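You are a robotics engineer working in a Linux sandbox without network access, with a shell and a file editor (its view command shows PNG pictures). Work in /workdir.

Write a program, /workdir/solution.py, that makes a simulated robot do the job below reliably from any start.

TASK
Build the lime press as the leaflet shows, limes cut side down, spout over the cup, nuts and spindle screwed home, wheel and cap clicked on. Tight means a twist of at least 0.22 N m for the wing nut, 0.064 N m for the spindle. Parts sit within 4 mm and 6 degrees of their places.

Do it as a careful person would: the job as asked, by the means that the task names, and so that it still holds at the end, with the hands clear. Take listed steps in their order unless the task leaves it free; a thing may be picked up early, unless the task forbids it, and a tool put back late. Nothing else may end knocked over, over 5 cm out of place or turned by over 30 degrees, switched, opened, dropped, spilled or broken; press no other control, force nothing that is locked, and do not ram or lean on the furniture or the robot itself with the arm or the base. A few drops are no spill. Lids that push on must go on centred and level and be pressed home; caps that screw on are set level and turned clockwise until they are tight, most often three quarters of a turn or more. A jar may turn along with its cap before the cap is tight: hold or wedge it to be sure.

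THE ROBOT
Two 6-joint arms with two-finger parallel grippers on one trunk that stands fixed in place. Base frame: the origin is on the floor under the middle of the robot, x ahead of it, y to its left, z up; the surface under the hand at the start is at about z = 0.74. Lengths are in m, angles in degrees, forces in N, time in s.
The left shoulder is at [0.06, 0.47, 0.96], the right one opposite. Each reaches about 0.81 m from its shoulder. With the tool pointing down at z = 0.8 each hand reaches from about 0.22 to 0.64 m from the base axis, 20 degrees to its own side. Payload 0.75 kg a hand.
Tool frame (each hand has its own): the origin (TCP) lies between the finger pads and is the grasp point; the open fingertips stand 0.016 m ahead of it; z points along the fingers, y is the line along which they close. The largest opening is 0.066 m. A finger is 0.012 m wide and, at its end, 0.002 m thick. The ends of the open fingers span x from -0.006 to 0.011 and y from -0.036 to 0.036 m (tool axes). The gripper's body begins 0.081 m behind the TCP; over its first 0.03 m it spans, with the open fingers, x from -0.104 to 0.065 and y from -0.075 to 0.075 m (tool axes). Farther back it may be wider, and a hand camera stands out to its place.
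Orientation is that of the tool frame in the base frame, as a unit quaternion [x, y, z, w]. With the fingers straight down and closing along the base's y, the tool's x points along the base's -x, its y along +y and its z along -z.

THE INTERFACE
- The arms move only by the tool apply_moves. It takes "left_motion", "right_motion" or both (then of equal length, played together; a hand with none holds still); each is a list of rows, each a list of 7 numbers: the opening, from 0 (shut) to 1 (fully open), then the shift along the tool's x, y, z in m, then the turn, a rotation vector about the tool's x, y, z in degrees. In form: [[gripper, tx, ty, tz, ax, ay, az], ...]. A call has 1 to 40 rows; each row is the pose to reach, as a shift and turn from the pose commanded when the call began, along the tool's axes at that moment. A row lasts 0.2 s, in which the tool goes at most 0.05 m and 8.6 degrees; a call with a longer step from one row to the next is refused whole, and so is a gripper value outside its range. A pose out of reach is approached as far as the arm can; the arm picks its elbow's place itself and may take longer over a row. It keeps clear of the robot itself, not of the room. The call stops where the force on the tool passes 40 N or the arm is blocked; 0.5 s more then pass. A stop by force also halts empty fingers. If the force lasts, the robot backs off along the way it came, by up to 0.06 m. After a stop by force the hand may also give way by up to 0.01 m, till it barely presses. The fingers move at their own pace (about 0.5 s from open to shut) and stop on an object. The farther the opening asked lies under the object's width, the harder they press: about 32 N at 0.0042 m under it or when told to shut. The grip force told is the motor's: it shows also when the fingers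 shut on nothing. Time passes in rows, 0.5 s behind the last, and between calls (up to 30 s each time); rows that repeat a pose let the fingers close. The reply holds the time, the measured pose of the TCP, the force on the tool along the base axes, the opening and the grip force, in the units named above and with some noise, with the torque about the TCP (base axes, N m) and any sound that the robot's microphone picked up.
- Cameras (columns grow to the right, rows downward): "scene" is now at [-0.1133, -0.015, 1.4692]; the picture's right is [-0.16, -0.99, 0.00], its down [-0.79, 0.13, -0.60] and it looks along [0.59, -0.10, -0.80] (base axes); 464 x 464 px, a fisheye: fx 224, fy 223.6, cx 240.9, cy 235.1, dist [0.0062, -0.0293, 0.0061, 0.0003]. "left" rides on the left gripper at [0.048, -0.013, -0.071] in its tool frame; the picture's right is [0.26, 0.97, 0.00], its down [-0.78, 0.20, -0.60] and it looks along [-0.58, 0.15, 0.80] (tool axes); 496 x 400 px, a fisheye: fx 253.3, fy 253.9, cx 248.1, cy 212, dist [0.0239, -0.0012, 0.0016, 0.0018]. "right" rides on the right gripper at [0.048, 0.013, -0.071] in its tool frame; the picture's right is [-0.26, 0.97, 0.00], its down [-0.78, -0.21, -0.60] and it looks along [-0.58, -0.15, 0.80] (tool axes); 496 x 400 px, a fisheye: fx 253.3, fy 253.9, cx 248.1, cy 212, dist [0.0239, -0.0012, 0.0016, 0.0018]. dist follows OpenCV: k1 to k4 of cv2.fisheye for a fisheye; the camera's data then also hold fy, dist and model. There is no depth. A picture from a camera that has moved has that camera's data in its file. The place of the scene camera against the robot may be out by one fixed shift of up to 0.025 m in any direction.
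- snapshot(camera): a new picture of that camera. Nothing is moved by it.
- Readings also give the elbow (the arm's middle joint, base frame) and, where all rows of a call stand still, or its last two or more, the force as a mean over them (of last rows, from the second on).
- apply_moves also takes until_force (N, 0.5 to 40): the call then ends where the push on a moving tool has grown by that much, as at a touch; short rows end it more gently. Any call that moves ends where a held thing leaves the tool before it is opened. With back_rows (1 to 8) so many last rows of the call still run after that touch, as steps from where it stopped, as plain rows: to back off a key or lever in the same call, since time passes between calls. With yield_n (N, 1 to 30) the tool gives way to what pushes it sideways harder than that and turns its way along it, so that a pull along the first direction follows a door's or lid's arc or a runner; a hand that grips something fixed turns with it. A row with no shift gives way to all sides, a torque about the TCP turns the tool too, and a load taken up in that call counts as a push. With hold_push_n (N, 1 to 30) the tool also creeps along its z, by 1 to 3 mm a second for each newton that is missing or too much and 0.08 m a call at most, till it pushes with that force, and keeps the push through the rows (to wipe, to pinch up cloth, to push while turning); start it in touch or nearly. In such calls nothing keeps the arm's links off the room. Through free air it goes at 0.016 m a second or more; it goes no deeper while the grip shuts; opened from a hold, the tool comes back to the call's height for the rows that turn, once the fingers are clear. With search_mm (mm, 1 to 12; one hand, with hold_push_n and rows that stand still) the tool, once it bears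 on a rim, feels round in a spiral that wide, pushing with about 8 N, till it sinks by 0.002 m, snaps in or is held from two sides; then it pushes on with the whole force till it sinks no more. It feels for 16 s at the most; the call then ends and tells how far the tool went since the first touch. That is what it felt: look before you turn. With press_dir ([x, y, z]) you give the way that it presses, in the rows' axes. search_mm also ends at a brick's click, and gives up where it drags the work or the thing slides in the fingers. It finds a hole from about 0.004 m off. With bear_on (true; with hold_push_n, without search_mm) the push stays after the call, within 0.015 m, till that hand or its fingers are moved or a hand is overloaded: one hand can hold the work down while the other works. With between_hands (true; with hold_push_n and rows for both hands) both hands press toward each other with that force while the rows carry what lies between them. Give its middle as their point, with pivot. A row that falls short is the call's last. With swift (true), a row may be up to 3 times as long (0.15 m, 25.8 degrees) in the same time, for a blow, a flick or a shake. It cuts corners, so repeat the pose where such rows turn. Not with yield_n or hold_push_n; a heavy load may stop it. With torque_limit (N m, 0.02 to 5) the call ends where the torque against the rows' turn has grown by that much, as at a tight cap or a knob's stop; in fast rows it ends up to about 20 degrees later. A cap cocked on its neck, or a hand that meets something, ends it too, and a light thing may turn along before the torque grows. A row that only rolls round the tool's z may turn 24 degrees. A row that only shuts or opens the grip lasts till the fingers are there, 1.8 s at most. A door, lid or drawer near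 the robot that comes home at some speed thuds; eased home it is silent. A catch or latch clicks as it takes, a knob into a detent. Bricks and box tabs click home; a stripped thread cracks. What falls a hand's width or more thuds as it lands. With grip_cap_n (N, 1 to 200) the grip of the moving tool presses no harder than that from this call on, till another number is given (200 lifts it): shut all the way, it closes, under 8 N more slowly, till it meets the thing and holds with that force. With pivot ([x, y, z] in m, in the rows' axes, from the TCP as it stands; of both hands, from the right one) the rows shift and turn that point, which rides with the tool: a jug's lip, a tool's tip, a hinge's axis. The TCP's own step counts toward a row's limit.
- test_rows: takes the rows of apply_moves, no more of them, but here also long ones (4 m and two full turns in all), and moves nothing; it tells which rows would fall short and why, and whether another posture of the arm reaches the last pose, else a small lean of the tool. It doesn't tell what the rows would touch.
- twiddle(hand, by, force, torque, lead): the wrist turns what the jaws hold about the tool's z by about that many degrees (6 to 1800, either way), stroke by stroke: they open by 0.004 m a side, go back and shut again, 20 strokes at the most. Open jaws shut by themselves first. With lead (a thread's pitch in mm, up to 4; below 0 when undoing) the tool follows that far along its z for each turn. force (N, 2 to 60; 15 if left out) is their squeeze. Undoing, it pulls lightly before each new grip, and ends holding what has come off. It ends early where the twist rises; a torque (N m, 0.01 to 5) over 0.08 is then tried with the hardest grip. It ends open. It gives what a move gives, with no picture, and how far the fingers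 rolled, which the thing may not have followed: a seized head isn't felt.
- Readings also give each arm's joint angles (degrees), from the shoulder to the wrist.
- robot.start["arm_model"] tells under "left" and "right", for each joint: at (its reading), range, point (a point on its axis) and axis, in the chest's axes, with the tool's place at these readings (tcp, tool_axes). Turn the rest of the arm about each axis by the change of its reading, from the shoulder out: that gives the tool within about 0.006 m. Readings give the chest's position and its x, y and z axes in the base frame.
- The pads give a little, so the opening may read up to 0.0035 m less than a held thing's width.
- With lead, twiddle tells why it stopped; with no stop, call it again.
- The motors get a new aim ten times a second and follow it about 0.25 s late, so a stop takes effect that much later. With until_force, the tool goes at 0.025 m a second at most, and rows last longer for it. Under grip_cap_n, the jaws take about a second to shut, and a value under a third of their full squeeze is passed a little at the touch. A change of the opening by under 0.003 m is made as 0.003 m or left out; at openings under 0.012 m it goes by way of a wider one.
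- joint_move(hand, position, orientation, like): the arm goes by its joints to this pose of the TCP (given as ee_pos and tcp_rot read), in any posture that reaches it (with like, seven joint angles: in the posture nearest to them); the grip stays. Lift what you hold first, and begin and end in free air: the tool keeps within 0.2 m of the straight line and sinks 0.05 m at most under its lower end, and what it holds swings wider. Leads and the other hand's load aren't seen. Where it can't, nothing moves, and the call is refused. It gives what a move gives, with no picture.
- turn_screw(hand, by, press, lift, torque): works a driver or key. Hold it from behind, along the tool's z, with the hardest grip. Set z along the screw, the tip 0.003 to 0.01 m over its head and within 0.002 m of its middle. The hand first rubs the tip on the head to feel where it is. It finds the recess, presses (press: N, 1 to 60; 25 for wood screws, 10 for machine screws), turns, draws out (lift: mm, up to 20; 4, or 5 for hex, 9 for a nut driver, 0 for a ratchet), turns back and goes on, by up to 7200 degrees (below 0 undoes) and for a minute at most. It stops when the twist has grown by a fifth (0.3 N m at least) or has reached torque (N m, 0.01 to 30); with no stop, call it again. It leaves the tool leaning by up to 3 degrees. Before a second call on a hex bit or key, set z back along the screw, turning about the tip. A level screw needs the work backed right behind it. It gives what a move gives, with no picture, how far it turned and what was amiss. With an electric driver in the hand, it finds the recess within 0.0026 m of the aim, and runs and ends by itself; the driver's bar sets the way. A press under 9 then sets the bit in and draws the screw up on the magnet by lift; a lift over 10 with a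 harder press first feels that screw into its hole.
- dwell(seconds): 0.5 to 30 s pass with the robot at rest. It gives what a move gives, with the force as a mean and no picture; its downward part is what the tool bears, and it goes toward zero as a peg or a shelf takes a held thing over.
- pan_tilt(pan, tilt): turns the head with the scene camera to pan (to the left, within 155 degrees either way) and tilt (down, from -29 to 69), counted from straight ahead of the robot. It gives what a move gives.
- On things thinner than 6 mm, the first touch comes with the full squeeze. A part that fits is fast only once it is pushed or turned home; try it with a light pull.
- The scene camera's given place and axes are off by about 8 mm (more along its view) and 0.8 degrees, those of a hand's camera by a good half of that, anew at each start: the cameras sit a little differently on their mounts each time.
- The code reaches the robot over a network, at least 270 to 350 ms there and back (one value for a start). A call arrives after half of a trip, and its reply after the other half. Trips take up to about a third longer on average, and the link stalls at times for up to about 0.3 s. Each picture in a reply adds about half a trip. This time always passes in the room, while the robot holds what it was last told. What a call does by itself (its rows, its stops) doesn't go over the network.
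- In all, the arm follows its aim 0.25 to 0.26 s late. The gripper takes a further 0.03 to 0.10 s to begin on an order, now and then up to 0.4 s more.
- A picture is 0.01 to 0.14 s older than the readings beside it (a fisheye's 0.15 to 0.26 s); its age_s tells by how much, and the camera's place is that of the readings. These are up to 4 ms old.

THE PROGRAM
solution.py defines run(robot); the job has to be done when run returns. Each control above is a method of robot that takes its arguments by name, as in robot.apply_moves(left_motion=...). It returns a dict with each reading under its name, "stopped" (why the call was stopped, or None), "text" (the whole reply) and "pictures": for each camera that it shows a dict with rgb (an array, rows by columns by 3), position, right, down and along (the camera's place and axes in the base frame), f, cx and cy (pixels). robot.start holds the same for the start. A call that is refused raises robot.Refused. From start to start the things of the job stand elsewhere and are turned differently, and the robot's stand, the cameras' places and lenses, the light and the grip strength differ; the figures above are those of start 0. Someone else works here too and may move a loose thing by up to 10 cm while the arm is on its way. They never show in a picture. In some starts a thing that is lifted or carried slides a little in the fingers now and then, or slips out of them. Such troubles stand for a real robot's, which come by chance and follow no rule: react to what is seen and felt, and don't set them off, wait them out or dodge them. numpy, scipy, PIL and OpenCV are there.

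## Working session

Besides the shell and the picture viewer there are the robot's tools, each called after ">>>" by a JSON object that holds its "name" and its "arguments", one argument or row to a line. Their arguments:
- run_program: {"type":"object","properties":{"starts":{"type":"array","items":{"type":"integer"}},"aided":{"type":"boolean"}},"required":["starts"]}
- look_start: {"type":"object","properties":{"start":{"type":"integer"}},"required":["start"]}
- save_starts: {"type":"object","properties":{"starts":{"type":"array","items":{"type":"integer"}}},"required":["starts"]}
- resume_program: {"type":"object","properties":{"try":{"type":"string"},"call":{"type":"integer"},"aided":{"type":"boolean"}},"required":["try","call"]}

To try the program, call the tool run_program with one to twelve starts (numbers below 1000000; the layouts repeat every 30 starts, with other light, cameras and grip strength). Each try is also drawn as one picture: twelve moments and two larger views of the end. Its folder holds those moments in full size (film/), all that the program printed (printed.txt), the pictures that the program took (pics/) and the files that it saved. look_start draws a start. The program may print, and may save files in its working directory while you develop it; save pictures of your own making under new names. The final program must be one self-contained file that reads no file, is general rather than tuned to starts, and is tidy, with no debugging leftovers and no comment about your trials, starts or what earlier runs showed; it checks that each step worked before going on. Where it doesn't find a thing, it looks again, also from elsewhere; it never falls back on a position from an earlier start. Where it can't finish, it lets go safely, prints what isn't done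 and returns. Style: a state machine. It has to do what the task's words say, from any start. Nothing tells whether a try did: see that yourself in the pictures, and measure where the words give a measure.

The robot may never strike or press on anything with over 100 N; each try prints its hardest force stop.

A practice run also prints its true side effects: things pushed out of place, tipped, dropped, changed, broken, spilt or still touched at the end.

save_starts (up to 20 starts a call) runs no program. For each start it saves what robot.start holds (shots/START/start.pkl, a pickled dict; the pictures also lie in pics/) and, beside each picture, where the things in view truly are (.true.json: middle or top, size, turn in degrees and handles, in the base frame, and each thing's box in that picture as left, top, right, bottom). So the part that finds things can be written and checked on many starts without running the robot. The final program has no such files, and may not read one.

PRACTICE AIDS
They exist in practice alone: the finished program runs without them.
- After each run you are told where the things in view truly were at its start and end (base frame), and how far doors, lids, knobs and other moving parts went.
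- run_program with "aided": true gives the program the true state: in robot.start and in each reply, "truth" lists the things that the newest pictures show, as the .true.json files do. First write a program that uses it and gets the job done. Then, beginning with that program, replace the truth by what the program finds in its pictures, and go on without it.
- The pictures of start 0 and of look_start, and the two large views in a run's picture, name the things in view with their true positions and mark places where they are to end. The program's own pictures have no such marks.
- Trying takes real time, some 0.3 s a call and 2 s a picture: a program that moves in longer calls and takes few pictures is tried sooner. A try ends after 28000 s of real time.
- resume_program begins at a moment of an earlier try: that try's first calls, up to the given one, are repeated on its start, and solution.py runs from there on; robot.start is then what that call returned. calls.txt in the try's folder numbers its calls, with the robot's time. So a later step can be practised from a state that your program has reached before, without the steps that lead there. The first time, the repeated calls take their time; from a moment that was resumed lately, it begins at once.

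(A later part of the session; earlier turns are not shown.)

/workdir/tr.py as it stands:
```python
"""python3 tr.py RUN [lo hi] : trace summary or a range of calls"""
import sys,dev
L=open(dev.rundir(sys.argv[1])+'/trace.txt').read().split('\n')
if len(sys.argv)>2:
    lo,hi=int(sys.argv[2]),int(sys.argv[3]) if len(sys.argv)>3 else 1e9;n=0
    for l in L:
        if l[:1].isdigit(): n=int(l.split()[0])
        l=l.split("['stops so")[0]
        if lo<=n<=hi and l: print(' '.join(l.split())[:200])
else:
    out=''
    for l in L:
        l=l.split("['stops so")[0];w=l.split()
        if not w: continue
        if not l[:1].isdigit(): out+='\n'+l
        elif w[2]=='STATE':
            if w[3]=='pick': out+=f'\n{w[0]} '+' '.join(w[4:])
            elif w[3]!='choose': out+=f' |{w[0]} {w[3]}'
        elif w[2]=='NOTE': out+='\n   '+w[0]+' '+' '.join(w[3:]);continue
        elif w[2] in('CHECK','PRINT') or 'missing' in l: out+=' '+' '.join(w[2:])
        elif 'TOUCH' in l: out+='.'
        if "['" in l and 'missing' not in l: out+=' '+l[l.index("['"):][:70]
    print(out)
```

```bash
cd /workdir && ls && wc -l src/*.py && python3 tr.py 025 955 1030
```

```text
__pycache__
ba.py
build.py
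calall.py
cam.py
cfg.sh
crops.py
det.py
detall.sh
dev.py
dry.py
ed.py
exp
fing.py
fit1.py
fitview.py
mock.py
mont.py
mos.py
off.py
par.sh
param.py
pf.py
pics
press.py
prof.py
runs
shots
showdet.py
solution.py
src
start0
tmp
tr.py
up.py
   120 src/00_head.py
   209 src/10_arm.py
   115 src/15_shapes.py
    84 src/16_parts.py
   135 src/20_view.py
   118 src/30_calib.py
    93 src/40_fit.py
   242 src/50_find.py
   109 src/55_grasps.py
   319 src/60_plan.py
   196 src/70_cell.py
   309 src/80_job.py
  2049 total
955 1910s/1350 l open 50.0 -> 50.0 sq0 moved [-0.2 0. 0.1]
956 1912s/1351 l 3 [412.6 117.2 969.2] err [-0.7 -0.9 4.8] [ 0.2 -0.3 0.2] F [ 1.7 -1.4 -4.8] op50.0
958 1915s/1354 l 8 [411. 88.2 969.4] err [ 0.1 1.1 -6. ] [-0.3 0.1 0.3] F [ 6.1 -7. 3.9] op50.0
959 1915s/1354 fit base [957, 959] 0.40 [-0.4 -0.1 -0.1] [ 0.1 -0.1 -0. ] 0.1s
959 1915s/1354 fit nut [957, 959] 0.30 [0.4 0.1 0.7] [-0.2 -0.2 -1.1] 0.0s
959 1915s/1354 NOTE end h181.7 q6=133.7 lag-0.60 Mz0.07 Fz3.9 op50.0
959 1915s/1354 STATE choose
959 1915s/1356 STATE pick right spindle stage w28 lean110
960 1925s/1360 l 31 [ 300. 400. 1030.] err [-0.7 -0.7 -2. ] [-0.3 -0.2 0.2] F [ 4.3 -2.3 2.1] op50.0
961 1931s/1362 r 23 [ 632.8 -285.6 808.8] err [ 3.1 -0.2 -0.2] [-0.1 0.7 0.3] F [-0.6 -1.4 3.4] op66.0
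962 1931s/1363 fit spindle [962] 0.24 [ 0.6 1.2 -1.1] [ 2.5 -0.1 7.2] 0.1s
963 1933s/1364 r 2 [ 649.9 -300.9 793.8] err [ 2.6 -0.9 0.9] [-0.1 0.1 -0.2] F [-10.9 -1.4 2.3] op42.2
964 1933s/1365 fit spindle [962, 964] 0.30 [-0.5 0.3 0.5] [-0.8 -2.1 -2.9] 0.1s
965 1935s/1365 r 2 [ 654.5 -305. 790.6] err [3.4 1.9 3.8] [-0.1 0.2 0.3] F [13.7 2.8 -5.3] op42.2
966 1937s/1366 r 4 [ 654.5 -305. 771. ] err [ 0.1 -0. 0.8] [0. 0.2 0. ] F [-10.1 -2.7 3.1] op42.2
967 1939s/1367 r 2 TOUCH [ 654.5 -305. 767. ] err [-1.1 0.3 -0.6] [-0. -0.1 -0.2] F [ 0.2 -0.2 2.6] op42.2
968 1940s/1368 r open 0.0 -> 26.9 sq32 moved [0.3 0. 0.4]
969 1942s/1369 r 4 [ 654.7 -304.3 792.6] err [6.3 2.3 5.7] [-0.6 1. 0.1] F [ 4.5 1.2 -7.2] op26.9
969 1942s/1369 STATE put_down right spindle stage w28 lean110
970 1945s/1373 r 24 [311. -38.2 792. ] err [ 72. -212.4 -89.7] [ 9.8 -1.5 22.2] F [-4. -2. -1.1] op0.0 stopped in row 12 (right hand): the held thing left the tool; the commanded pose is now the measu
970 1945s/1373 PRINT put_down: the spindle isn't where it should be
970 1945s/1373 STATE recover right spindle stage w28 lean110
971 1947s/1373 r open 7.0 -> 6.1 sq0 moved [0. 0. 0.]
972 1949s/1374 r 4 [ 523.6 -140.7 872.9] err [3.2 1.3 3.3] [-0.2 0.3 -0.1] F [ 0.9 0.5 -5.5] op6.1
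972 1949s/1374 STATE choose
972 1949s/1374 STATE search
973 1953s/1377 r 14 [ 510.3 -158.7 879.7] err [-0.1 -0.3 3.3] [ 0.2 0.1 -0.2] F [-11. -8.1 -1. ] op66.0
975 1958s/1380 r 14 [ 522.6 -194.9 872.4] err [0.6 1.9 6. ] [-0.4 0.1 -0.5] F [2.9 2.1 1.5] op66.0
976 1958s/1381 STATE locate
977 1965s/1388 r 8 [ 537.6 -158.4 848.4] err [-1.7 1.4 -0.7] [ 0. 0.2 -0.3] F [-0.2 -0.2 2.3] op66.0
979 1970s/1391 r 14 [ 506.4 -112.1 839. ] err [ 1. 0.2 -0.7] [-0.2 0.3 0.3] F [1.8 1.2 2.9] op66.0
980 1970s/1393 [] missing ['spindle']
980 1970s/1393 STATE choose
980 1970s/1393 STATE search
981 1975s/1395 r 12 [ 580.1 -184.9 856.1] err [0.8 0. 1.8] [0. 0.1 0.1] F [11.3 6.7 -2.8] op66.0
983 1979s/1398 r 10 [506.5 -63. 872.4] err [-1.1 2.8 -1.9] [-0.4 0.1 -0.2] F [-11.9 -11. -0.8] op66.0
985 1984s/1402 r 15 [ 429.3 -154.7 879.7] err [-0.9 1.1 1.1] [-0.1 0.2 0.3] F [ 9.5 9.3 -1.2] op66.0
987 1989s/1405 r 14 [ 506.5 -323. 872.4] err [-0.5 -2.7 -1.8] [ 0.2 -0.2 -0.3] F [-0.2 0.4 3.3] op66.0
988 1989s/1406 STATE locate
988 1989s/1409 [] missing []
988 1989s/1409 STATE choose
988 1989s/1410 STATE pick right spindle stage w28 lean110
989 1998s/1414 r 12 [ 521.5 -113.6 808.3] err [-0. 0. -0.3] [0.1 0.2 0.1] F [1. 0.8 2.8] op66.0
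990 1998s/1415 fit spindle [990] 0.34 [-0.2 -0.4 0.9] [0.1 0. 0.4] 0.1s
991 2000s/1416 r 3 [ 549.7 -123.9 793.3] err [ 1.9 -0.2 1.3] [-0.1 0.1 0. ] F [-3.6 -1.9 2. ] op41.8
992 2000s/1417 fit spindle [990, 992] 0.34 [ 0.3 0.3 -0.4] [-0. 0. -0.1] 0.1s
993 2002s/1417 r 1 [ 549.6 -124.3 788.8] err [-0.5 -1.1 -0.2] [ 0.1 -0.3 0.2] F [-3.6 -2.7 2.4] op41.8
994 2004s/1419 r 6 [ 549.6 -124.3 769.1] err [ 0.9 0.6 -0.9] [ 0.1 -0.1 -0. ] F [0.8 0.6 3.1] op41.8
995 2006s/1420 r 3 TOUCH [ 549.6 -124.3 765.1] err [-1.1 -0.1 -1.9] [-0.1 -0. -0. ] F [-9. -6.4 4.2] op42.2
996 2008s/1421 r open 0.0 -> 26.9 sq32 moved [-0.7 0.3 0.3]
997 2009s/1423 r 4 [ 549.8 -123.1 792.2] err [4.2 1.2 5.9] [-0.3 0.8 -0.1] F [ 1.8 1.1 -6.1] op26.9
997 2009s/1423 STATE put_down right spindle stage w28 lean110
998 2014s/1426 r 18 [311. -38.8 793.1] err [ 4.7 1.2 -0.4] [-0.3 0.3 -0. ] F [1.5 1.5 3. ] op26.9
999 2014s/1427 fit HELD spindle [999] 0.35 [ 0.7 -0.1 -0.7] [-0.2 1.1 -0.4] 0.1s
1000 2016s/1429 r 4 [311. -38.1 774. ] err [4.3 1.8 0.5] [-0.3 0.5 0.2] F [-2.8 -5.1 2. ] op26.9
1001 2018s/1430 r 1 [311. -38.1 774. ] err [3.5 0.2 0.5] [0.1 0.3 0. ] F [-1.3 -3.1 1.8] op26.9
1002 2020s/1432 r 4 TOUCH [311. -38.1 766.5] err [ 0.4 1. -0.4] [ 0.2 0.2 -0. ] F [-2.5 -4.7 2.7] op26.9
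1003 2022s/1433 r open 35.0 -> 34.7 sq0 moved [ 0.1 -0.1 0. ]
1004 2024s/1435 r 5 [310.1 -38.7 806.5] err [-0.1 0.9 -0.6] [-0.1 0.1 0.3] F [ 0.9 0.6 -5.5] op34.7
1005 2024s/1436 fit spindle [1005] 0.34 [ 3.4 0.4 -0.7] [ 0.1 -0.8 0.4] 0.1s
1005 2024s/1436 STATE choose
1005 2024s/1437 STATE pick left spindle seat w28 lean40
1006 2032s/1440 r 25 [ 300. -400. 1030.] err [-1.1 3.7 -3.6] [ 0.2 -0.9 0.1] F [5.5 3. 0.7] op34.7
1007 2040s/1444 l 28 [280.7 -30.4 804.9] err [-3.7 5.5 1.7] [-0.6 -0.5 -0.1] F [-0.2 -0.9 1.3] op66.0
1008 2040s/1445 fit spindle [1008] 0.34 [-1.8 -2.5 -1.2] [ 0.1 -1.6 -0.1] 0.1s
1009 2042s/1446 l 3 [313.3 -28.4 789.9] err [-2.1 3. -0.9] [-0.7 -0.1 -0.5] F [-4.7 5.9 3.8] op42.2
1010 2042s/1447 fit spindle [1008, 1010] 0.32 [-0. 1.2 -0.2] [ 0.4 0. -0.3] 0.1s
1011 2044s/1448 l 1 [311.7 -28.5 786.2] err [0. 3.4 0.4] [-0.4 -0. -0.1] F [-4.6 6.1 4.2] op42.2
1012 2046s/1449 l 6 [311.7 -28.5 763.9] err [-0.5 3.5 1.6] [-0.6 -0. 0.2] F [-2.7 5.2 4.1] op42.2
1013 2047s/1450 l 1 [311.7 -28.5 763.9] err [-0.6 1.4 1.3] [-0.3 -0. 0.1] F [ 2.2 -1.4 -4.5] op42.2
1014 2048s/1450 l 1 [311.7 -28.5 763.9] err [-2.1 1.9 1.4] [-0.3 -0.3 -0.4] F [ 4.5 -6.1 -5.9] op42.2
1015 2050s/1451 l 1 [311.7 -28.5 763.9] err [-2.5 0.2 1. ] [ 0.2 -0.4 -0.5] F [ 2.3 -3.5 -5.7] op42.2
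1016 2051s/1452 l 2 TOUCH [311.7 -28.5 759.9] err [ 3.6 -0.7 0.2] [-0.1 0.4 0.4] F [-0.5 0.3 2.6] op42.2
1017 2053s/1453 l open 0.0 -> 26.9 sq32 moved [ 0. -0.1 0. ]
1018 2054s/1454 l 4 [312.5 -31.3 787.1] err [-3.8 -0.2 1.7] [ 0.3 -0.2 -0.2] F [ 5.1 -7.2 -8.3] op26.9
1018 2054s/1454 STATE insert left spindle seat w28 lean40
1019 2062s/1461 l 35 [ 471.3 225.6 1011.1] err [-22.5 -3. -18.3] [ 0.6 -0.1 -2.6] F [-0.3 -0.2 -0.3] op0.0 stopped in row 33 (left hand): the held thing left the tool; the commanded pose is now the me
1019 2062s/1461 PRINT insert: the spindle isn't where it should be
1019 2062s/1461 STATE recover left spindle seat w28 lean40
1020 2064s/1462 l open 7.0 -> 6.1 sq0 moved [ 0.1 -0. -0.1]
1020 2064s/1462 STATE choose
1020 2064s/1462 STATE search
1021 2068s/1464 l 11 [424.5 249.1 920.7] err [-0.2 -1.1 2.1] [0.4 0.1 0.1] F [ 1.4 -0.7 3.8] op65.6
1023 2072s/1468 l 13 [439.2 311.4 837.8] err [ 5.3 -1.4 0.1] [-0.3 0.8 -0. ] F [1.6 0.3 3.6] op65.6
1024 2072s/1469 STATE locate
1025 2083s/1479 l 21 [ 300. 400. 1030.] err [-0.5 -1.2 -2.9] [-0.2 -0.4 0.1] F [ 5.9 -0.1 1.8] op65.6
1026 2089s/1482 r 23 [486.3 -57.5 841.3] err [0.5 1.8 5.2] [-0.1 0.5 0.1] F [1.6 1.7 2.5] op66.0
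1028 2093s/1485 r 11 [516.9 -78.5 831.9] err [ 1.4 -0.7 2.4] [-0. 0.3 0.1] F [1.7 1.2 3.7] op66.0
1029 2093s/1486 [] missing ['spindle']
1029 2093s/1486 STATE choose
1029 2093s/1486 STATE search
1030 2101s/1490 r 26 [ 300. -400. 1030.] err [ 1.6 2. -1.9] [ 0.2 -0.2 -0.1] F [6.4 2.1 1.8] op66.0
```

```bash
cd /workdir && cat src/70_cell.py src/80_job.py
```

```text
# ---------------------------------------------------------------- the work cell: moving and looking

SIGHT = unit(np.array([-0.3, 0, 0.95]))
SEEN = 0.2


def refit(thing, views, others, *spreads, upright=False):
    """Fits a thing anew to close views and gives the score. Of several spreads, a wider one has to fit clearly
    better; the first may take a thing to stand upright. A round thing keeps its turn about its axis."""
    near = [other for other in others if other is not thing
            and length(other.middle - thing.middle) < 0.08 + thing.kind.radius + other.kind.radius]
    starts = [thing.frame] * len(spreads)
    if thing.name == "lime":
        spreads = [spread * [1, 1, 1, 0.02, 0.02, 0.02] for spread in spreads]
    if upright and angle_between(thing.frame[:3, 2], Z) < 20 * DEG:
        starts[0] = pose(thing.middle, swung(thing.frame[:3, :3], Z)) @ pose(-thing.kind.middle)
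    fits = [fit_pose(thing.kind, start, views, spread, near) for start, spread in zip(starts, spreads)]
    frame, score = fits[np.argmax([score - 0.025 * index for index, (_, score) in enumerate(fits)])]
    if len(symmetries(thing.name)) > 2:
        frame[:3, :3] = swung(thing.frame[:3, :3], frame[:3, 2])
    thing.frame = frame
    return score


class Cell:
    """The arms and what is known of the things on the table."""

    def __init__(self, robot):
        self.robot = robot
        self.arms = [Arm(robot, "left"), Arm(robot, "right")]
        self.things, self.area = [], WORK_AREA.copy()
        self.held, self.in_hand, self.gripped = None, None, None

    def named(self, name):
        return [thing for thing in self.things if thing.name == name]

    @property
    def base(self):
        return self.named("base")[0]

    def besides(self, *things):
        return [thing for thing in self.things if thing not in things]

    def terrain(self, *without):
        return Terrain(self.besides(self.held, *without), self.arms)

    def move(self, arm, path, **options):
        """Follows postures through free air; a stop or an emptied hand is trouble."""
        width = arm.opening
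        stopped = arm.follow(path, **options)
        if self.held and arm.grip == 0:
            self.held.frame = arm.tool @ self.in_hand
            if arm.opening < max(width - 6 * MM, 0.8 * MM):
                dropped, self.held = self.held, None
                raise Lost(dropped)
        if stopped:
            raise Failed(f"the {arm.side} arm was stopped: {stopped}")

    def go(self, arm, tool, step=0.015, rest=2):
        self.move(arm, arm.line(tool, step), rest=rest)
        if arm.force[2] > 1.6 * BEARING and arm.tool[2, 3] > tool[2, 3] + 2 * MM:
            raise Failed(f"the {arm.side} hand has come down on something")

    def ease(self, arm, tool, heights, within, step=0.002):
        """Comes down through heights (mm) over a pose in small steps, each of which corrects the one before."""
        for height in heights:
            self.go(arm, shifted(tool, height * MM * Z), step, rest=1)
        for _ in range(4):
            if length((arm.tool - tool)[:2, 3]) < within:
                break
            self.go(arm, shifted(tool, heights[-1] * MM * Z), step, rest=1)

    def touch(self, arm, tool, step=0.002, rest=2):
        """Moves toward a pose that something may be in the way of."""
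        self.move(arm, arm.line(tool, step), rest=rest, free=False)

    def lift(self, arm, least, step=0.01, rest=0):
        """Draws the hand up until it and its load are above whatever lies under them."""
        gap = self.terrain().gaps(carry(arm.tool, self.load(arm)), 1).min()
        low, rise = arm.tool[2, 3], np.clip(0.008 - gap, least, 0.11)
        heights = np.linspace(low, low + rise, int(rise / step) + 2)[1:]
        self.move(arm, [raised(arm, arm.q, height) for height in heights], rest=rest)

    def load(self, arm):
        """Points of the hand and of what it holds, in the tool frame."""
        points = hand_points(arm.opening)
        if self.held and arm.grip == 0:
            surface = self.held.kind.points
            points = np.concatenate([points, carry(self.in_hand, surface[::len(surface) // 300 + 1])])
        return points

    def travel(self, arm, tool, alone=True):
        """Takes an arm to a tool pose over everything in the way, the other arm being parked first."""
        if alone:
            self.park(self.arms[arm is self.arms[0]])
        self.move(arm, route(arm, arm.q, arm.solve(tool), self.terrain(), self.load(arm)), rest=3)

    def park(self, arm):
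        if length(arm.tool[:3, 3] - parking(arm)[:3, 3]) > 0.03:
            self.travel(arm, parking(arm), alone=False)

    def beside(self, arm, tool, rise):
        """A free pose above a tool pose and to one side of it, for a second angle of view."""
        shifts = np.array([(0, 0.03, 0), (0, -0.03, 0), (0.025, 0, 0), (-0.025, 0, 0), (0, 0, 0)]) @ tool[:3, :3].T
        tools = shifted(tool, shifts * [1, 1, 0] + rise * Z)
        q, cost = posture_cost(arm, tools, 0)
        able = np.isfinite(cost)
        cost[able] += 40 / (self.terrain().room(arm, q[able], self.load(arm)) + 1.001)
        return tools[np.argmin(cost + [0, 0, 1, 1, 4])]

    def look_at(self, point, distance, count=2, avoid=()):
        """Pictures of a point, from directions that differ from each other and from those to avoid."""
        axes = pointing_down(np.arange(0, 360, 20)[:, None] * DEG, np.array([-20, -5, 10, 25, 40]) * DEG)
        axes, terrain, options = axes.reshape(-1, 3, 3), self.terrain(), []
        for arm, farther in itertools.product(self.arms, (0, 0.05, 0.1)):
            tools = pose(point - axes @ (SIGHT * (distance + farther) + arm.mount[:3, 3]), axes)
            q, cost = posture_cost(arm, tools, 0)
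            able = np.flatnonzero(np.isfinite(cost))
            for index in able[terrain.room(arm, q[able], hand_points(FULL_OPENING)) == MARGINS[-1]]:
                line = point + np.linspace(0.015, distance + farther, 60)[:, None] * -(axes[index] @ SIGHT)
                options.append((cost[index] + 30 * farther + 4 * (terrain.gaps(line).min() < 0), arm, tools[index]))
        views, rays = [], list(avoid)
        while options and len(views) < count:
            _, arm, tool = min(options, key=lambda option: option[0] + sum(
                8 * max(1 - angle_between(option[2][:3, :3] @ SIGHT, ray) / (40 * DEG), 0) for ray in rays))
            options = [option for option in options if option[1] is arm]
            arm.grip = 1.0
            self.travel(arm, tool)
            views.append(arm.look())
            rays.append(tool[:3, :3] @ SIGHT)
        return views

    def inspect(self, thing):
        """Finds from near by how a thing lies that is about at its known place; tells whether it is there."""
        views = self.look_at(thing.middle, 0.13 + thing.kind.radius)
        if views:
            thing.score = judge(thing, views, self.things)
        if views and thing.score < SURE and thing.kind.radius < 0.05:
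            thing.score = explore(thing, views, self.things)
        return thing.score > SURE

    def sight_spout(self, pan):
        """Finds from some way off how the pan lies and where its spout points."""
        views = self.look_at(carry(pan.frame, np.array([0.045, 0, 0.02])), 0.2)
        if refit(pan, views, self.things, freedom(4, 1.5, 0.5, 3), freedom(8, 6, 5, 3), upright=True) > SEEN:
            aim_spout(pan, views)
        if refit(pan, views, self.things, freedom(1.5, 1, 0.5, 3)) < SEEN:
            raise Lost(pan)
        return views

    def track_press(self, views, spread):
        """Fits the base anew and takes what is built on it along; a held part may hide too much of it for that."""
        base, built = self.base, [thing for thing in self.things if thing.seat]
        before = base.frame
        if refit(base, views, self.besides(self.held), spread) < SEEN:
            base.frame = before
            if not self.held:
                raise Lost(base)
        for thing in built:
            thing.frame = base.frame @ inverse(before) @ thing.frame

    def look_past_held(self, arm):
        """A picture, by which it is fitted how the held thing lies in the hand."""
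        thing, view = self.held, arm.look()
        thing.frame = view.tool @ self.gripped
        axes, lever = view.tool[:3, :3], thing.middle - carry(view.tool, np.array([PAD_MIDDLE, 0, 10]) * MM)
        about_pads = np.block([[axes, np.cross(axes.T, lever).T], [0 * axes, axes]]) * np.repeat([MM, DEG], 3)
        if refit(thing, [view], [], about_pads * (2.5, 1.2, 1.5, 2, 3, 2.5), about_pads * (7, 2, 7, 6, 20, 8)) > SEEN:
            self.in_hand = inverse(view.tool) @ thing.frame
            slide = self.in_hand @ inverse(self.gripped)
            if length(slide[:3, 3]) > 3.5 * MM or length(rotation_vector(slide[:3, :3])) > 5 * DEG:
                self.gripped = self.in_hand
        thing.frame = view.tool @ self.in_hand
        view.load = [Thing(thing.name, thing.frame)]
        return view


def parking(arm):
    return pose((0.3, 0.4 * arm.sign, 1.03), pointing_down())


def move_both(arms, paths):
    """Takes both arms along tool poses together."""
    rows = {}
    for arm, tools in zip(arms, paths):
        aims = arm.aims_for(arm.solve(np.array([*tools, tools[-1], tools[-1]])))
        rows[f"{arm.side}_motion"] = arm.rows(arm.tool_at(arm.aim), arm.tool_at(np.array(aims)))
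        arm.aim = aims[-1]
    reply = arms[0].robot.apply_moves(**rows)
    for arm in arms:
        arm.take_reading(reply)
        if reply["stopped"]:
            arm.lose_aim()
    return reply["stopped"]


# ---------------------------------------------------------------- the job, as a state machine

SURVEY = [(0.30, 0.40, 0.96, 0, 0, 0), (0.45, 0.43, 0.87, 35, 0, -20), (0.54, 0.40, 0.96, 0, 12, 0),
          (0.42, 0.36, 0.90, -95, 0, 0), (0.47, 0.24, 1.0, -15, 8, 0), (0.36, 0.27, 0.99, -30, -15, 20),
          (0.30, 0.12, 1.0, -20, 0, 0), (0.36, 0.04, 1.02, -50, 25, 0)]
EVERYTHING = [name for name in KINDS for _ in range(COUNTS.get(name, 1))]
AROUND = np.array([(1, 0, 0), (0, 1, 0), (-0.6, 0, 0), (0, -1, 0)]) * 0.13
HOPS = np.array([(0, 0), (0, 0), (1, 0), (-1, 0), (0, 1), (0, -1), (2, 0), (-2, 0),
                 (1, 1), (-1, -1), (1, -1), (-1, 1)]) * 0.9 * MM


MOST_TROUBLES, MOST_TRIES = 30, 5


class Job(Cell):
    """Each state does one step, checks it and returns the next state."""

    def __init__(self, robot):
        super().__init__(robot)
        self.views, self.leads, self.transfer, self.way = [], [], None, None
        self.troubles, self.tries, self.mishaps, self.doubts = 0, Counter(), Counter(), []

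    def run(self):
        state = self.survey
        while state:
            state = self.step(state)

    def step(self, state):
        try:
            return state()
        except (Failed, self.robot.Refused) as trouble:
            print(f"{state.__name__}: {trouble}")
            self.troubles += 1
            if isinstance(trouble, Lost):
                self.forget(trouble.thing)
            elif self.transfer:
                self.mishaps[self.transfer.arm, self.transfer.grasp] += 1
            return self.recover if self.troubles < MOST_TROUBLES + 4 else self.report

    def recover(self):
        """Gets the hands clear after trouble and puts down what is still held."""
        for arm in self.arms:
            if arm.grip == 0 and not self.held:
                arm.set_opening(arm.opening + 2 * TIGHT_GAP)
            if arm.tool[2, 3] < TABLE + 0.26:
                self.lift(arm, 0.03)
        if not self.held:
            return self.choose
        terrain = self.terrain()
        staging = staging_frames(self.held, self.arms, terrain.maps[0] > 0, self.area)
        self.transfer = plan_put_down(self.transfer, terrain, staging)
        return self.put_down

    def forget(self, thing):
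        """Notes where to look for a thing that is gone: at its place, around there, and all over the table."""
        self.things.remove(thing)
        spot = np.array([*thing.middle[:2], TABLE])
        self.leads = [[spot, spot], spot + AROUND, self.all_over()]

    def all_over(self):
        (x0, y0), (_, y1) = self.area
        return [np.array([x, y, TABLE]) for y in np.linspace(y0 + 0.05, y1 - 0.1, 6) for x in (x0 + 0.07, x0 + 0.28)]

    def search(self):
        """Takes new pictures of the next places where missing things may be."""
        self.views = []
        for spot in self.leads.pop(0):
            self.views += self.look_at(spot, 0.22, 1, [view.frame[:3, 2] for view in self.views[-1:]])
        return self.locate

    def missing(self):
        names = list(EVERYTHING)
        for thing in self.things:
            names.remove(thing.name)
        return names

    def survey(self):
        """Looks the table over with both hand cameras and calibrates the arms by these pictures."""
        for arm in self.arms:
            arm.jump(arm.solve(parking(arm)))
        self.views = []
        for arm in self.arms:
            for x, y, z, yaw, lean, roll in SURVEY:
                if z > 0.98 > arm.tool[2, 3]:
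                    self.go(arm, shifted(arm.tool, 0.08 * Z), 0.02, rest=0)
                axes = pointing_down(yaw * arm.sign * DEG, lean * DEG, roll * arm.sign * DEG)
                self.go(arm, pose((x, y * arm.sign, z), axes), 0.03, rest=3)
                self.views.append(arm.look())
            self.go(arm, parking(arm), 0.03)
        calibrate(self.arms, self.views)
        self.area[0, 0] = table_edge(self.views)
        return self.locate

    def locate(self):
        """Finds what is missing in the latest views and takes a close look at what is doubtful."""
        area = np.array([[self.area[0, 0] - 0.03, WORK_AREA[0, 1]], WORK_AREA[1]])
        found = find(self.missing(), self.views, self.things, area) if self.views else []
        first = not self.things
        self.things += found
        if first and found:
            sideways = np.concatenate([thing.points[:, 1] for thing in found])
            self.area = np.array([[self.area[0, 0], sideways.min()], [0.76, sideways.max() + 0.17]])
            self.leads = [self.all_over()]
        for thing in found:
            if thing.score < 0.3 and thing.name not in (*FIXTURES, "base") and not self.inspect(thing):
                self.things.remove(thing)
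        for thing in self.things:
            if thing.seat and "base" in [thing.name for thing in found]:
                thing.frame = thing.seat.on(self.base)
        return self.choose

    def choose(self):
        """Decides on the next step."""
        self.transfer = None
        seat = next((seat for seat in SEATS if not any(thing.seat is seat for thing in self.things)), None)
        if seat is None or self.troubles > MOST_TROUBLES or self.tries[seat] >= MOST_TRIES:
            return self.finish
        if self.leads and set(self.missing()) - set(FIXTURES):
            return self.search
        loose = [thing for thing in self.named(seat.name) if not thing.seat]
        if not loose or not self.named("base"):
            self.tries[seat] += 2
            self.leads = [self.all_over()]
            return self.search
        if seat is SEATS[0] and not np.isfinite(base_awkwardness(self.base.frame, self.arms[0])):
            if self.way is None:
                self.way = plan_drag(self.base, self.things, self.arms, self.area)
            in_the_way = [thing for thing in self.things
                          if thing.name not in (*FIXTURES, "base") and swept(self.way, thing.points).any()]
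            if not in_the_way:
                return self.drag
            return self.plan(in_the_way[0], next(seat for seat in SEATS if seat.name == in_the_way[0].name), False)
        return self.plan(min(loose, key=lambda thing: length(thing.middle - seat.on(self.base)[:3, 3])), seat, True)

    def plan(self, thing, seat, at_once):
        if thing.name == "pan":
            self.sight_spout(thing)
        terrain = self.terrain(thing)
        taken = (terrain.maps[0] > 0) | (not at_once and swept_cells(self.way))
        staging = staging_frames(thing, self.arms, taken, self.area)
        self.transfer = plan_transfer(thing, seat, self.base, self.arms, terrain, staging, self.mishaps, at_once)
        return self.pick

    def drag(self):
        """Slides the base by its two rods to where the left arm reaches all of it from above."""
        way, self.way, base = self.way, None, self.base
        _, holds = rod_holds(way, self.arms, self.terrain(base))
        if holds is None:
            raise Failed("the rods can't be reached")
        tools = []
        for arm, hold in zip(self.arms, holds):
            arm.grip = 0.5
            self.travel(arm, shifted(base.frame @ hold, 0.05 * Z), alone=arm is self.arms[0])
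            self.track_press([arm.look()], freedom(8, 3, 0.7, 2))
            tools.append(base.frame @ hold)
        for arm, tool in zip(self.arms, tools):
            self.ease(arm, tool, (8, 0), 1.5 * MM)
            arm.set_opening(0)
        stopped = any(abs(arm.opening - 7.6 * MM) > 3 * MM for arm in self.arms)
        steps = slide(way[0], way[-1], 30) @ inverse(way[0])
        steps = np.array([steps[0]] * 4 + [*steps] + [steps[-1]] * 3)
        steps[1:-1, 2, 3] += np.minimum(0.005 * np.minimum(np.arange(1, 36), np.arange(35, 0, -1) * 2), 0.018)
        stopped = stopped or move_both(self.arms, [steps @ tool for tool in tools])
        if not stopped:
            base.frame = way[-1]
        for arm in self.arms:
            arm.set_opening(0.03)
        for arm in self.arms:
            self.go(arm, shifted(arm.tool, 0.05 * Z))
        self.track_press([self.arms[0].look()], freedom(20, 3, 0.7, 8))
        self.park(self.arms[1])
        return self.choose

    def pick(self):
        """Looks at the thing from two places, grips it and lifts it."""
        arm, thing, grasp = self.transfer.arm, self.transfer.thing, self.transfer.grasp
        hold, planned = self.transfer.start_turn @ grasp.tool, thing.frame
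        tool = planned @ hold
        over = (thing.points[:, 2].max() - carry(tool, FINGER_END * MM * Z)[2] + 0.01) * Z
        terrain, q = self.terrain(thing), arm.solve(tool)[None]
        gap = max(np.linspace(TIGHT_GAP, FINGER_GAP, 4), key=lambda gap: min(
            gap, (terrain.room(arm, q, hand_points(opening_for(grasp, gap)))[0] + 2) * MM))
        arm.grip = 1.0
        self.travel(arm, self.beside(arm, shifted(tool, over), 0.015))
        views = [arm.look()]
        spin = 0.3 if thing.name == "pan" else 8
        if refit(thing, views, self.things, freedom(8, 2, 0.5, spin), freedom(8, 4, 8, spin), upright=True) < SEEN:
            thing.frame = planned
        arm.grip = opening_for(grasp, gap) / FULL_OPENING
        self.go(arm, shifted(tool, over + (thing.frame - planned)[:3, 3] * [1, 1, 0]), rest=3)
        views.append(arm.look())
        if refit(thing, views, self.things, freedom(3, 2.5, 0.5, spin), freedom(4, 4, 6, spin), upright=True) < SEEN:
            thing.frame = planned
            raise Lost(thing)
        tool = thing.frame @ hold
        self.ease(arm, tool, [over[2] / MM - 4], gap - 2.5 * MM, 0.004)
        self.ease(arm, tool, [4], 1.3 * MM, 0.004)
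        self.touch(arm, tool)
        before = arm.tool
        arm.set_opening(0)
        if abs(arm.opening + 1.5 * MM - grasp.width) > 4 * MM or arm.opening < 0.5 * MM:
            raise Failed(f"the {thing.name} isn't gripped")
        self.in_hand = inverse(before) @ thing.frame @ self.transfer.start_turn
        self.in_hand[1, 3] -= carry(self.in_hand, carry(grasp.tool, (PAD_MIDDLE * MM, 0, 0.01)))[1]
        self.held, self.gripped, thing.seat = thing, self.in_hand, None
        self.lift(arm, 0.025, 0.008)
        return self.insert if self.transfer.seat else self.put_down

    def let_go(self, arm, gap, rise):
        """Opens the fingers a little and draws the hand straight up."""
        thing, self.held = self.held, None
        thing.frame = arm.tool @ self.in_hand
        arm.set_opening(min(max(arm.opening, self.transfer.grasp.width) + 2 * gap, FULL_OPENING))
        self.go(arm, shifted(arm.tool, rise * Z), 0.01, rest=3)

    def put_down(self):
        """Sets the held thing on a free place of the table."""
        arm, thing, goal = self.transfer.arm, self.held, self.transfer.goal
        self.travel(arm, shifted(goal @ inverse(self.in_hand), 0.025 * Z))
        self.look_past_held(arm)
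        tool = goal @ inverse(self.in_hand)
        self.ease(arm, tool, [6], 3 * MM, 0.005)
        self.touch(arm, shifted(tool, -1.5 * MM * Z))
        self.let_go(arm, TIGHT_GAP, 0.04)
        thing.frame = goal
        if refit(thing, [arm.look()], self.things, freedom(5, 2, 4, 10)) < SEEN:
            raise Lost(thing)
        return self.choose

    def aim_at_seat(self, arm, views, spread):
        """The frame that the held thing is to get, by fresh fits of it, the press and the part it goes into."""
        seat = self.transfer.seat
        self.track_press(views, spread)
        goal = seat.on(self.base) @ self.transfer.end_turn
        for guide in self.named(seat.guide):
            refit(guide, views, self.besides(self.held), freedom(1.5, 0.7, 0.3, 0.3))
            goal[:2, 3] += (guide.frame - guide.seat.on(self.base))[:2, 3]
        return goal

    def insert(self):
        """Brings the held thing over its seat, lines it up by sight and lowers it in."""
        arm, thing, seat = self.transfer.arm, self.held, self.transfer.seat

        def tool(height, shift=np.zeros(3)):
            return goal @ pose(height * MM * Z) @ inverse(self.in_hand) @ pose(shift)

        self.tries[seat] += 1
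        goal = seat.on(self.base) @ self.transfer.end_turn
        self.travel(arm, self.beside(arm, tool(seat.entry + 10), 0.018))
        views = [self.look_past_held(arm)]
        goal = self.aim_at_seat(arm, views, freedom(8, 4, 0.7, 2))
        probe = max(seat.release, seat.entry - 5)
        for hop in HOPS:
            shift = np.array([*hop, 0])
            self.go(arm, tool(seat.entry + 9), 0.008, rest=3)
            views = [views[0], self.look_past_held(arm)]
            goal = self.aim_at_seat(arm, views, freedom(1.5, 1.5, 0.4, 0.5))
            self.ease(arm, tool(seat.entry, shift), (5.5, 2.5), seat.play * 0.55 * MM)
            self.touch(arm, tool(probe - 1, shift))
            if carry(inverse(goal), thing.frame[:3, 3])[2] / MM < (seat.entry + probe) / 2:
                break
        else:
            raise Failed(f"the {thing.name} doesn't go in")
        if thing.name in ("nut", "spindle"):
            return self.screw
        if thing.name in ("wheel", "cap"):
            return self.click
        if probe > seat.release:
            self.touch(arm, tool(seat.release - 1, shift), 0.005)
        self.let_go(arm, RELEASE_GAP if thing.name == "lime" else TIGHT_GAP, (seat.entry - seat.release + 25) * MM)
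        return self.check

    def check(self):
        """Looks whether the thing sits in its seat."""
        arm, thing, seat = self.transfer.arm, self.transfer.thing, self.transfer.seat
        arm.set_opening(FULL_OPENING)
        if thing.name == "pan":
            views = self.sight_spout(thing)
        else:
            views = [arm.look()]
            self.travel(arm, self.beside(arm, arm.tool, 0.005))
            views.append(arm.look())
        self.track_press(views, freedom(3, 2, 0.5, 1))
        if thing.name != "pan":
            thing.frame = seat.on(self.base) @ self.transfer.end_turn
        if refit(thing, views, self.things, freedom(2, 1.2, 0.7, 1), freedom(5, 6, 6, 3), upright=True) < SEEN:
            raise Lost(thing)
        off = inverse(seat.on(self.base) @ self.transfer.end_turn) @ thing.frame
        miss = length(off[:3, 3] * [1, 1, 0.5 if thing.name == "lime" else 1]) / (3 * MM)
        miss = max(miss, length(rotation_vector(off[:3, :3])) / (4.5 * DEG))
        if miss < 1 or miss < 2 and self.tries[seat] > 2:
            thing.seat = seat
            self.doubts += [f"the {thing.name} may sit a little off its place"] * bool(miss >= 1)
        return self.choose

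    def finish(self):
        for arm in self.arms:
            self.park(arm)
        return self.report

    def report(self):
        undone = [seat.name for seat in SEATS if not any(thing.seat is seat for thing in self.things)]
        print(*([f"not done: {', '.join(undone)}"] if undone else ["the press is built"]), *self.doubts, sep="; ")


def run(robot):
    Job(robot).run()
```

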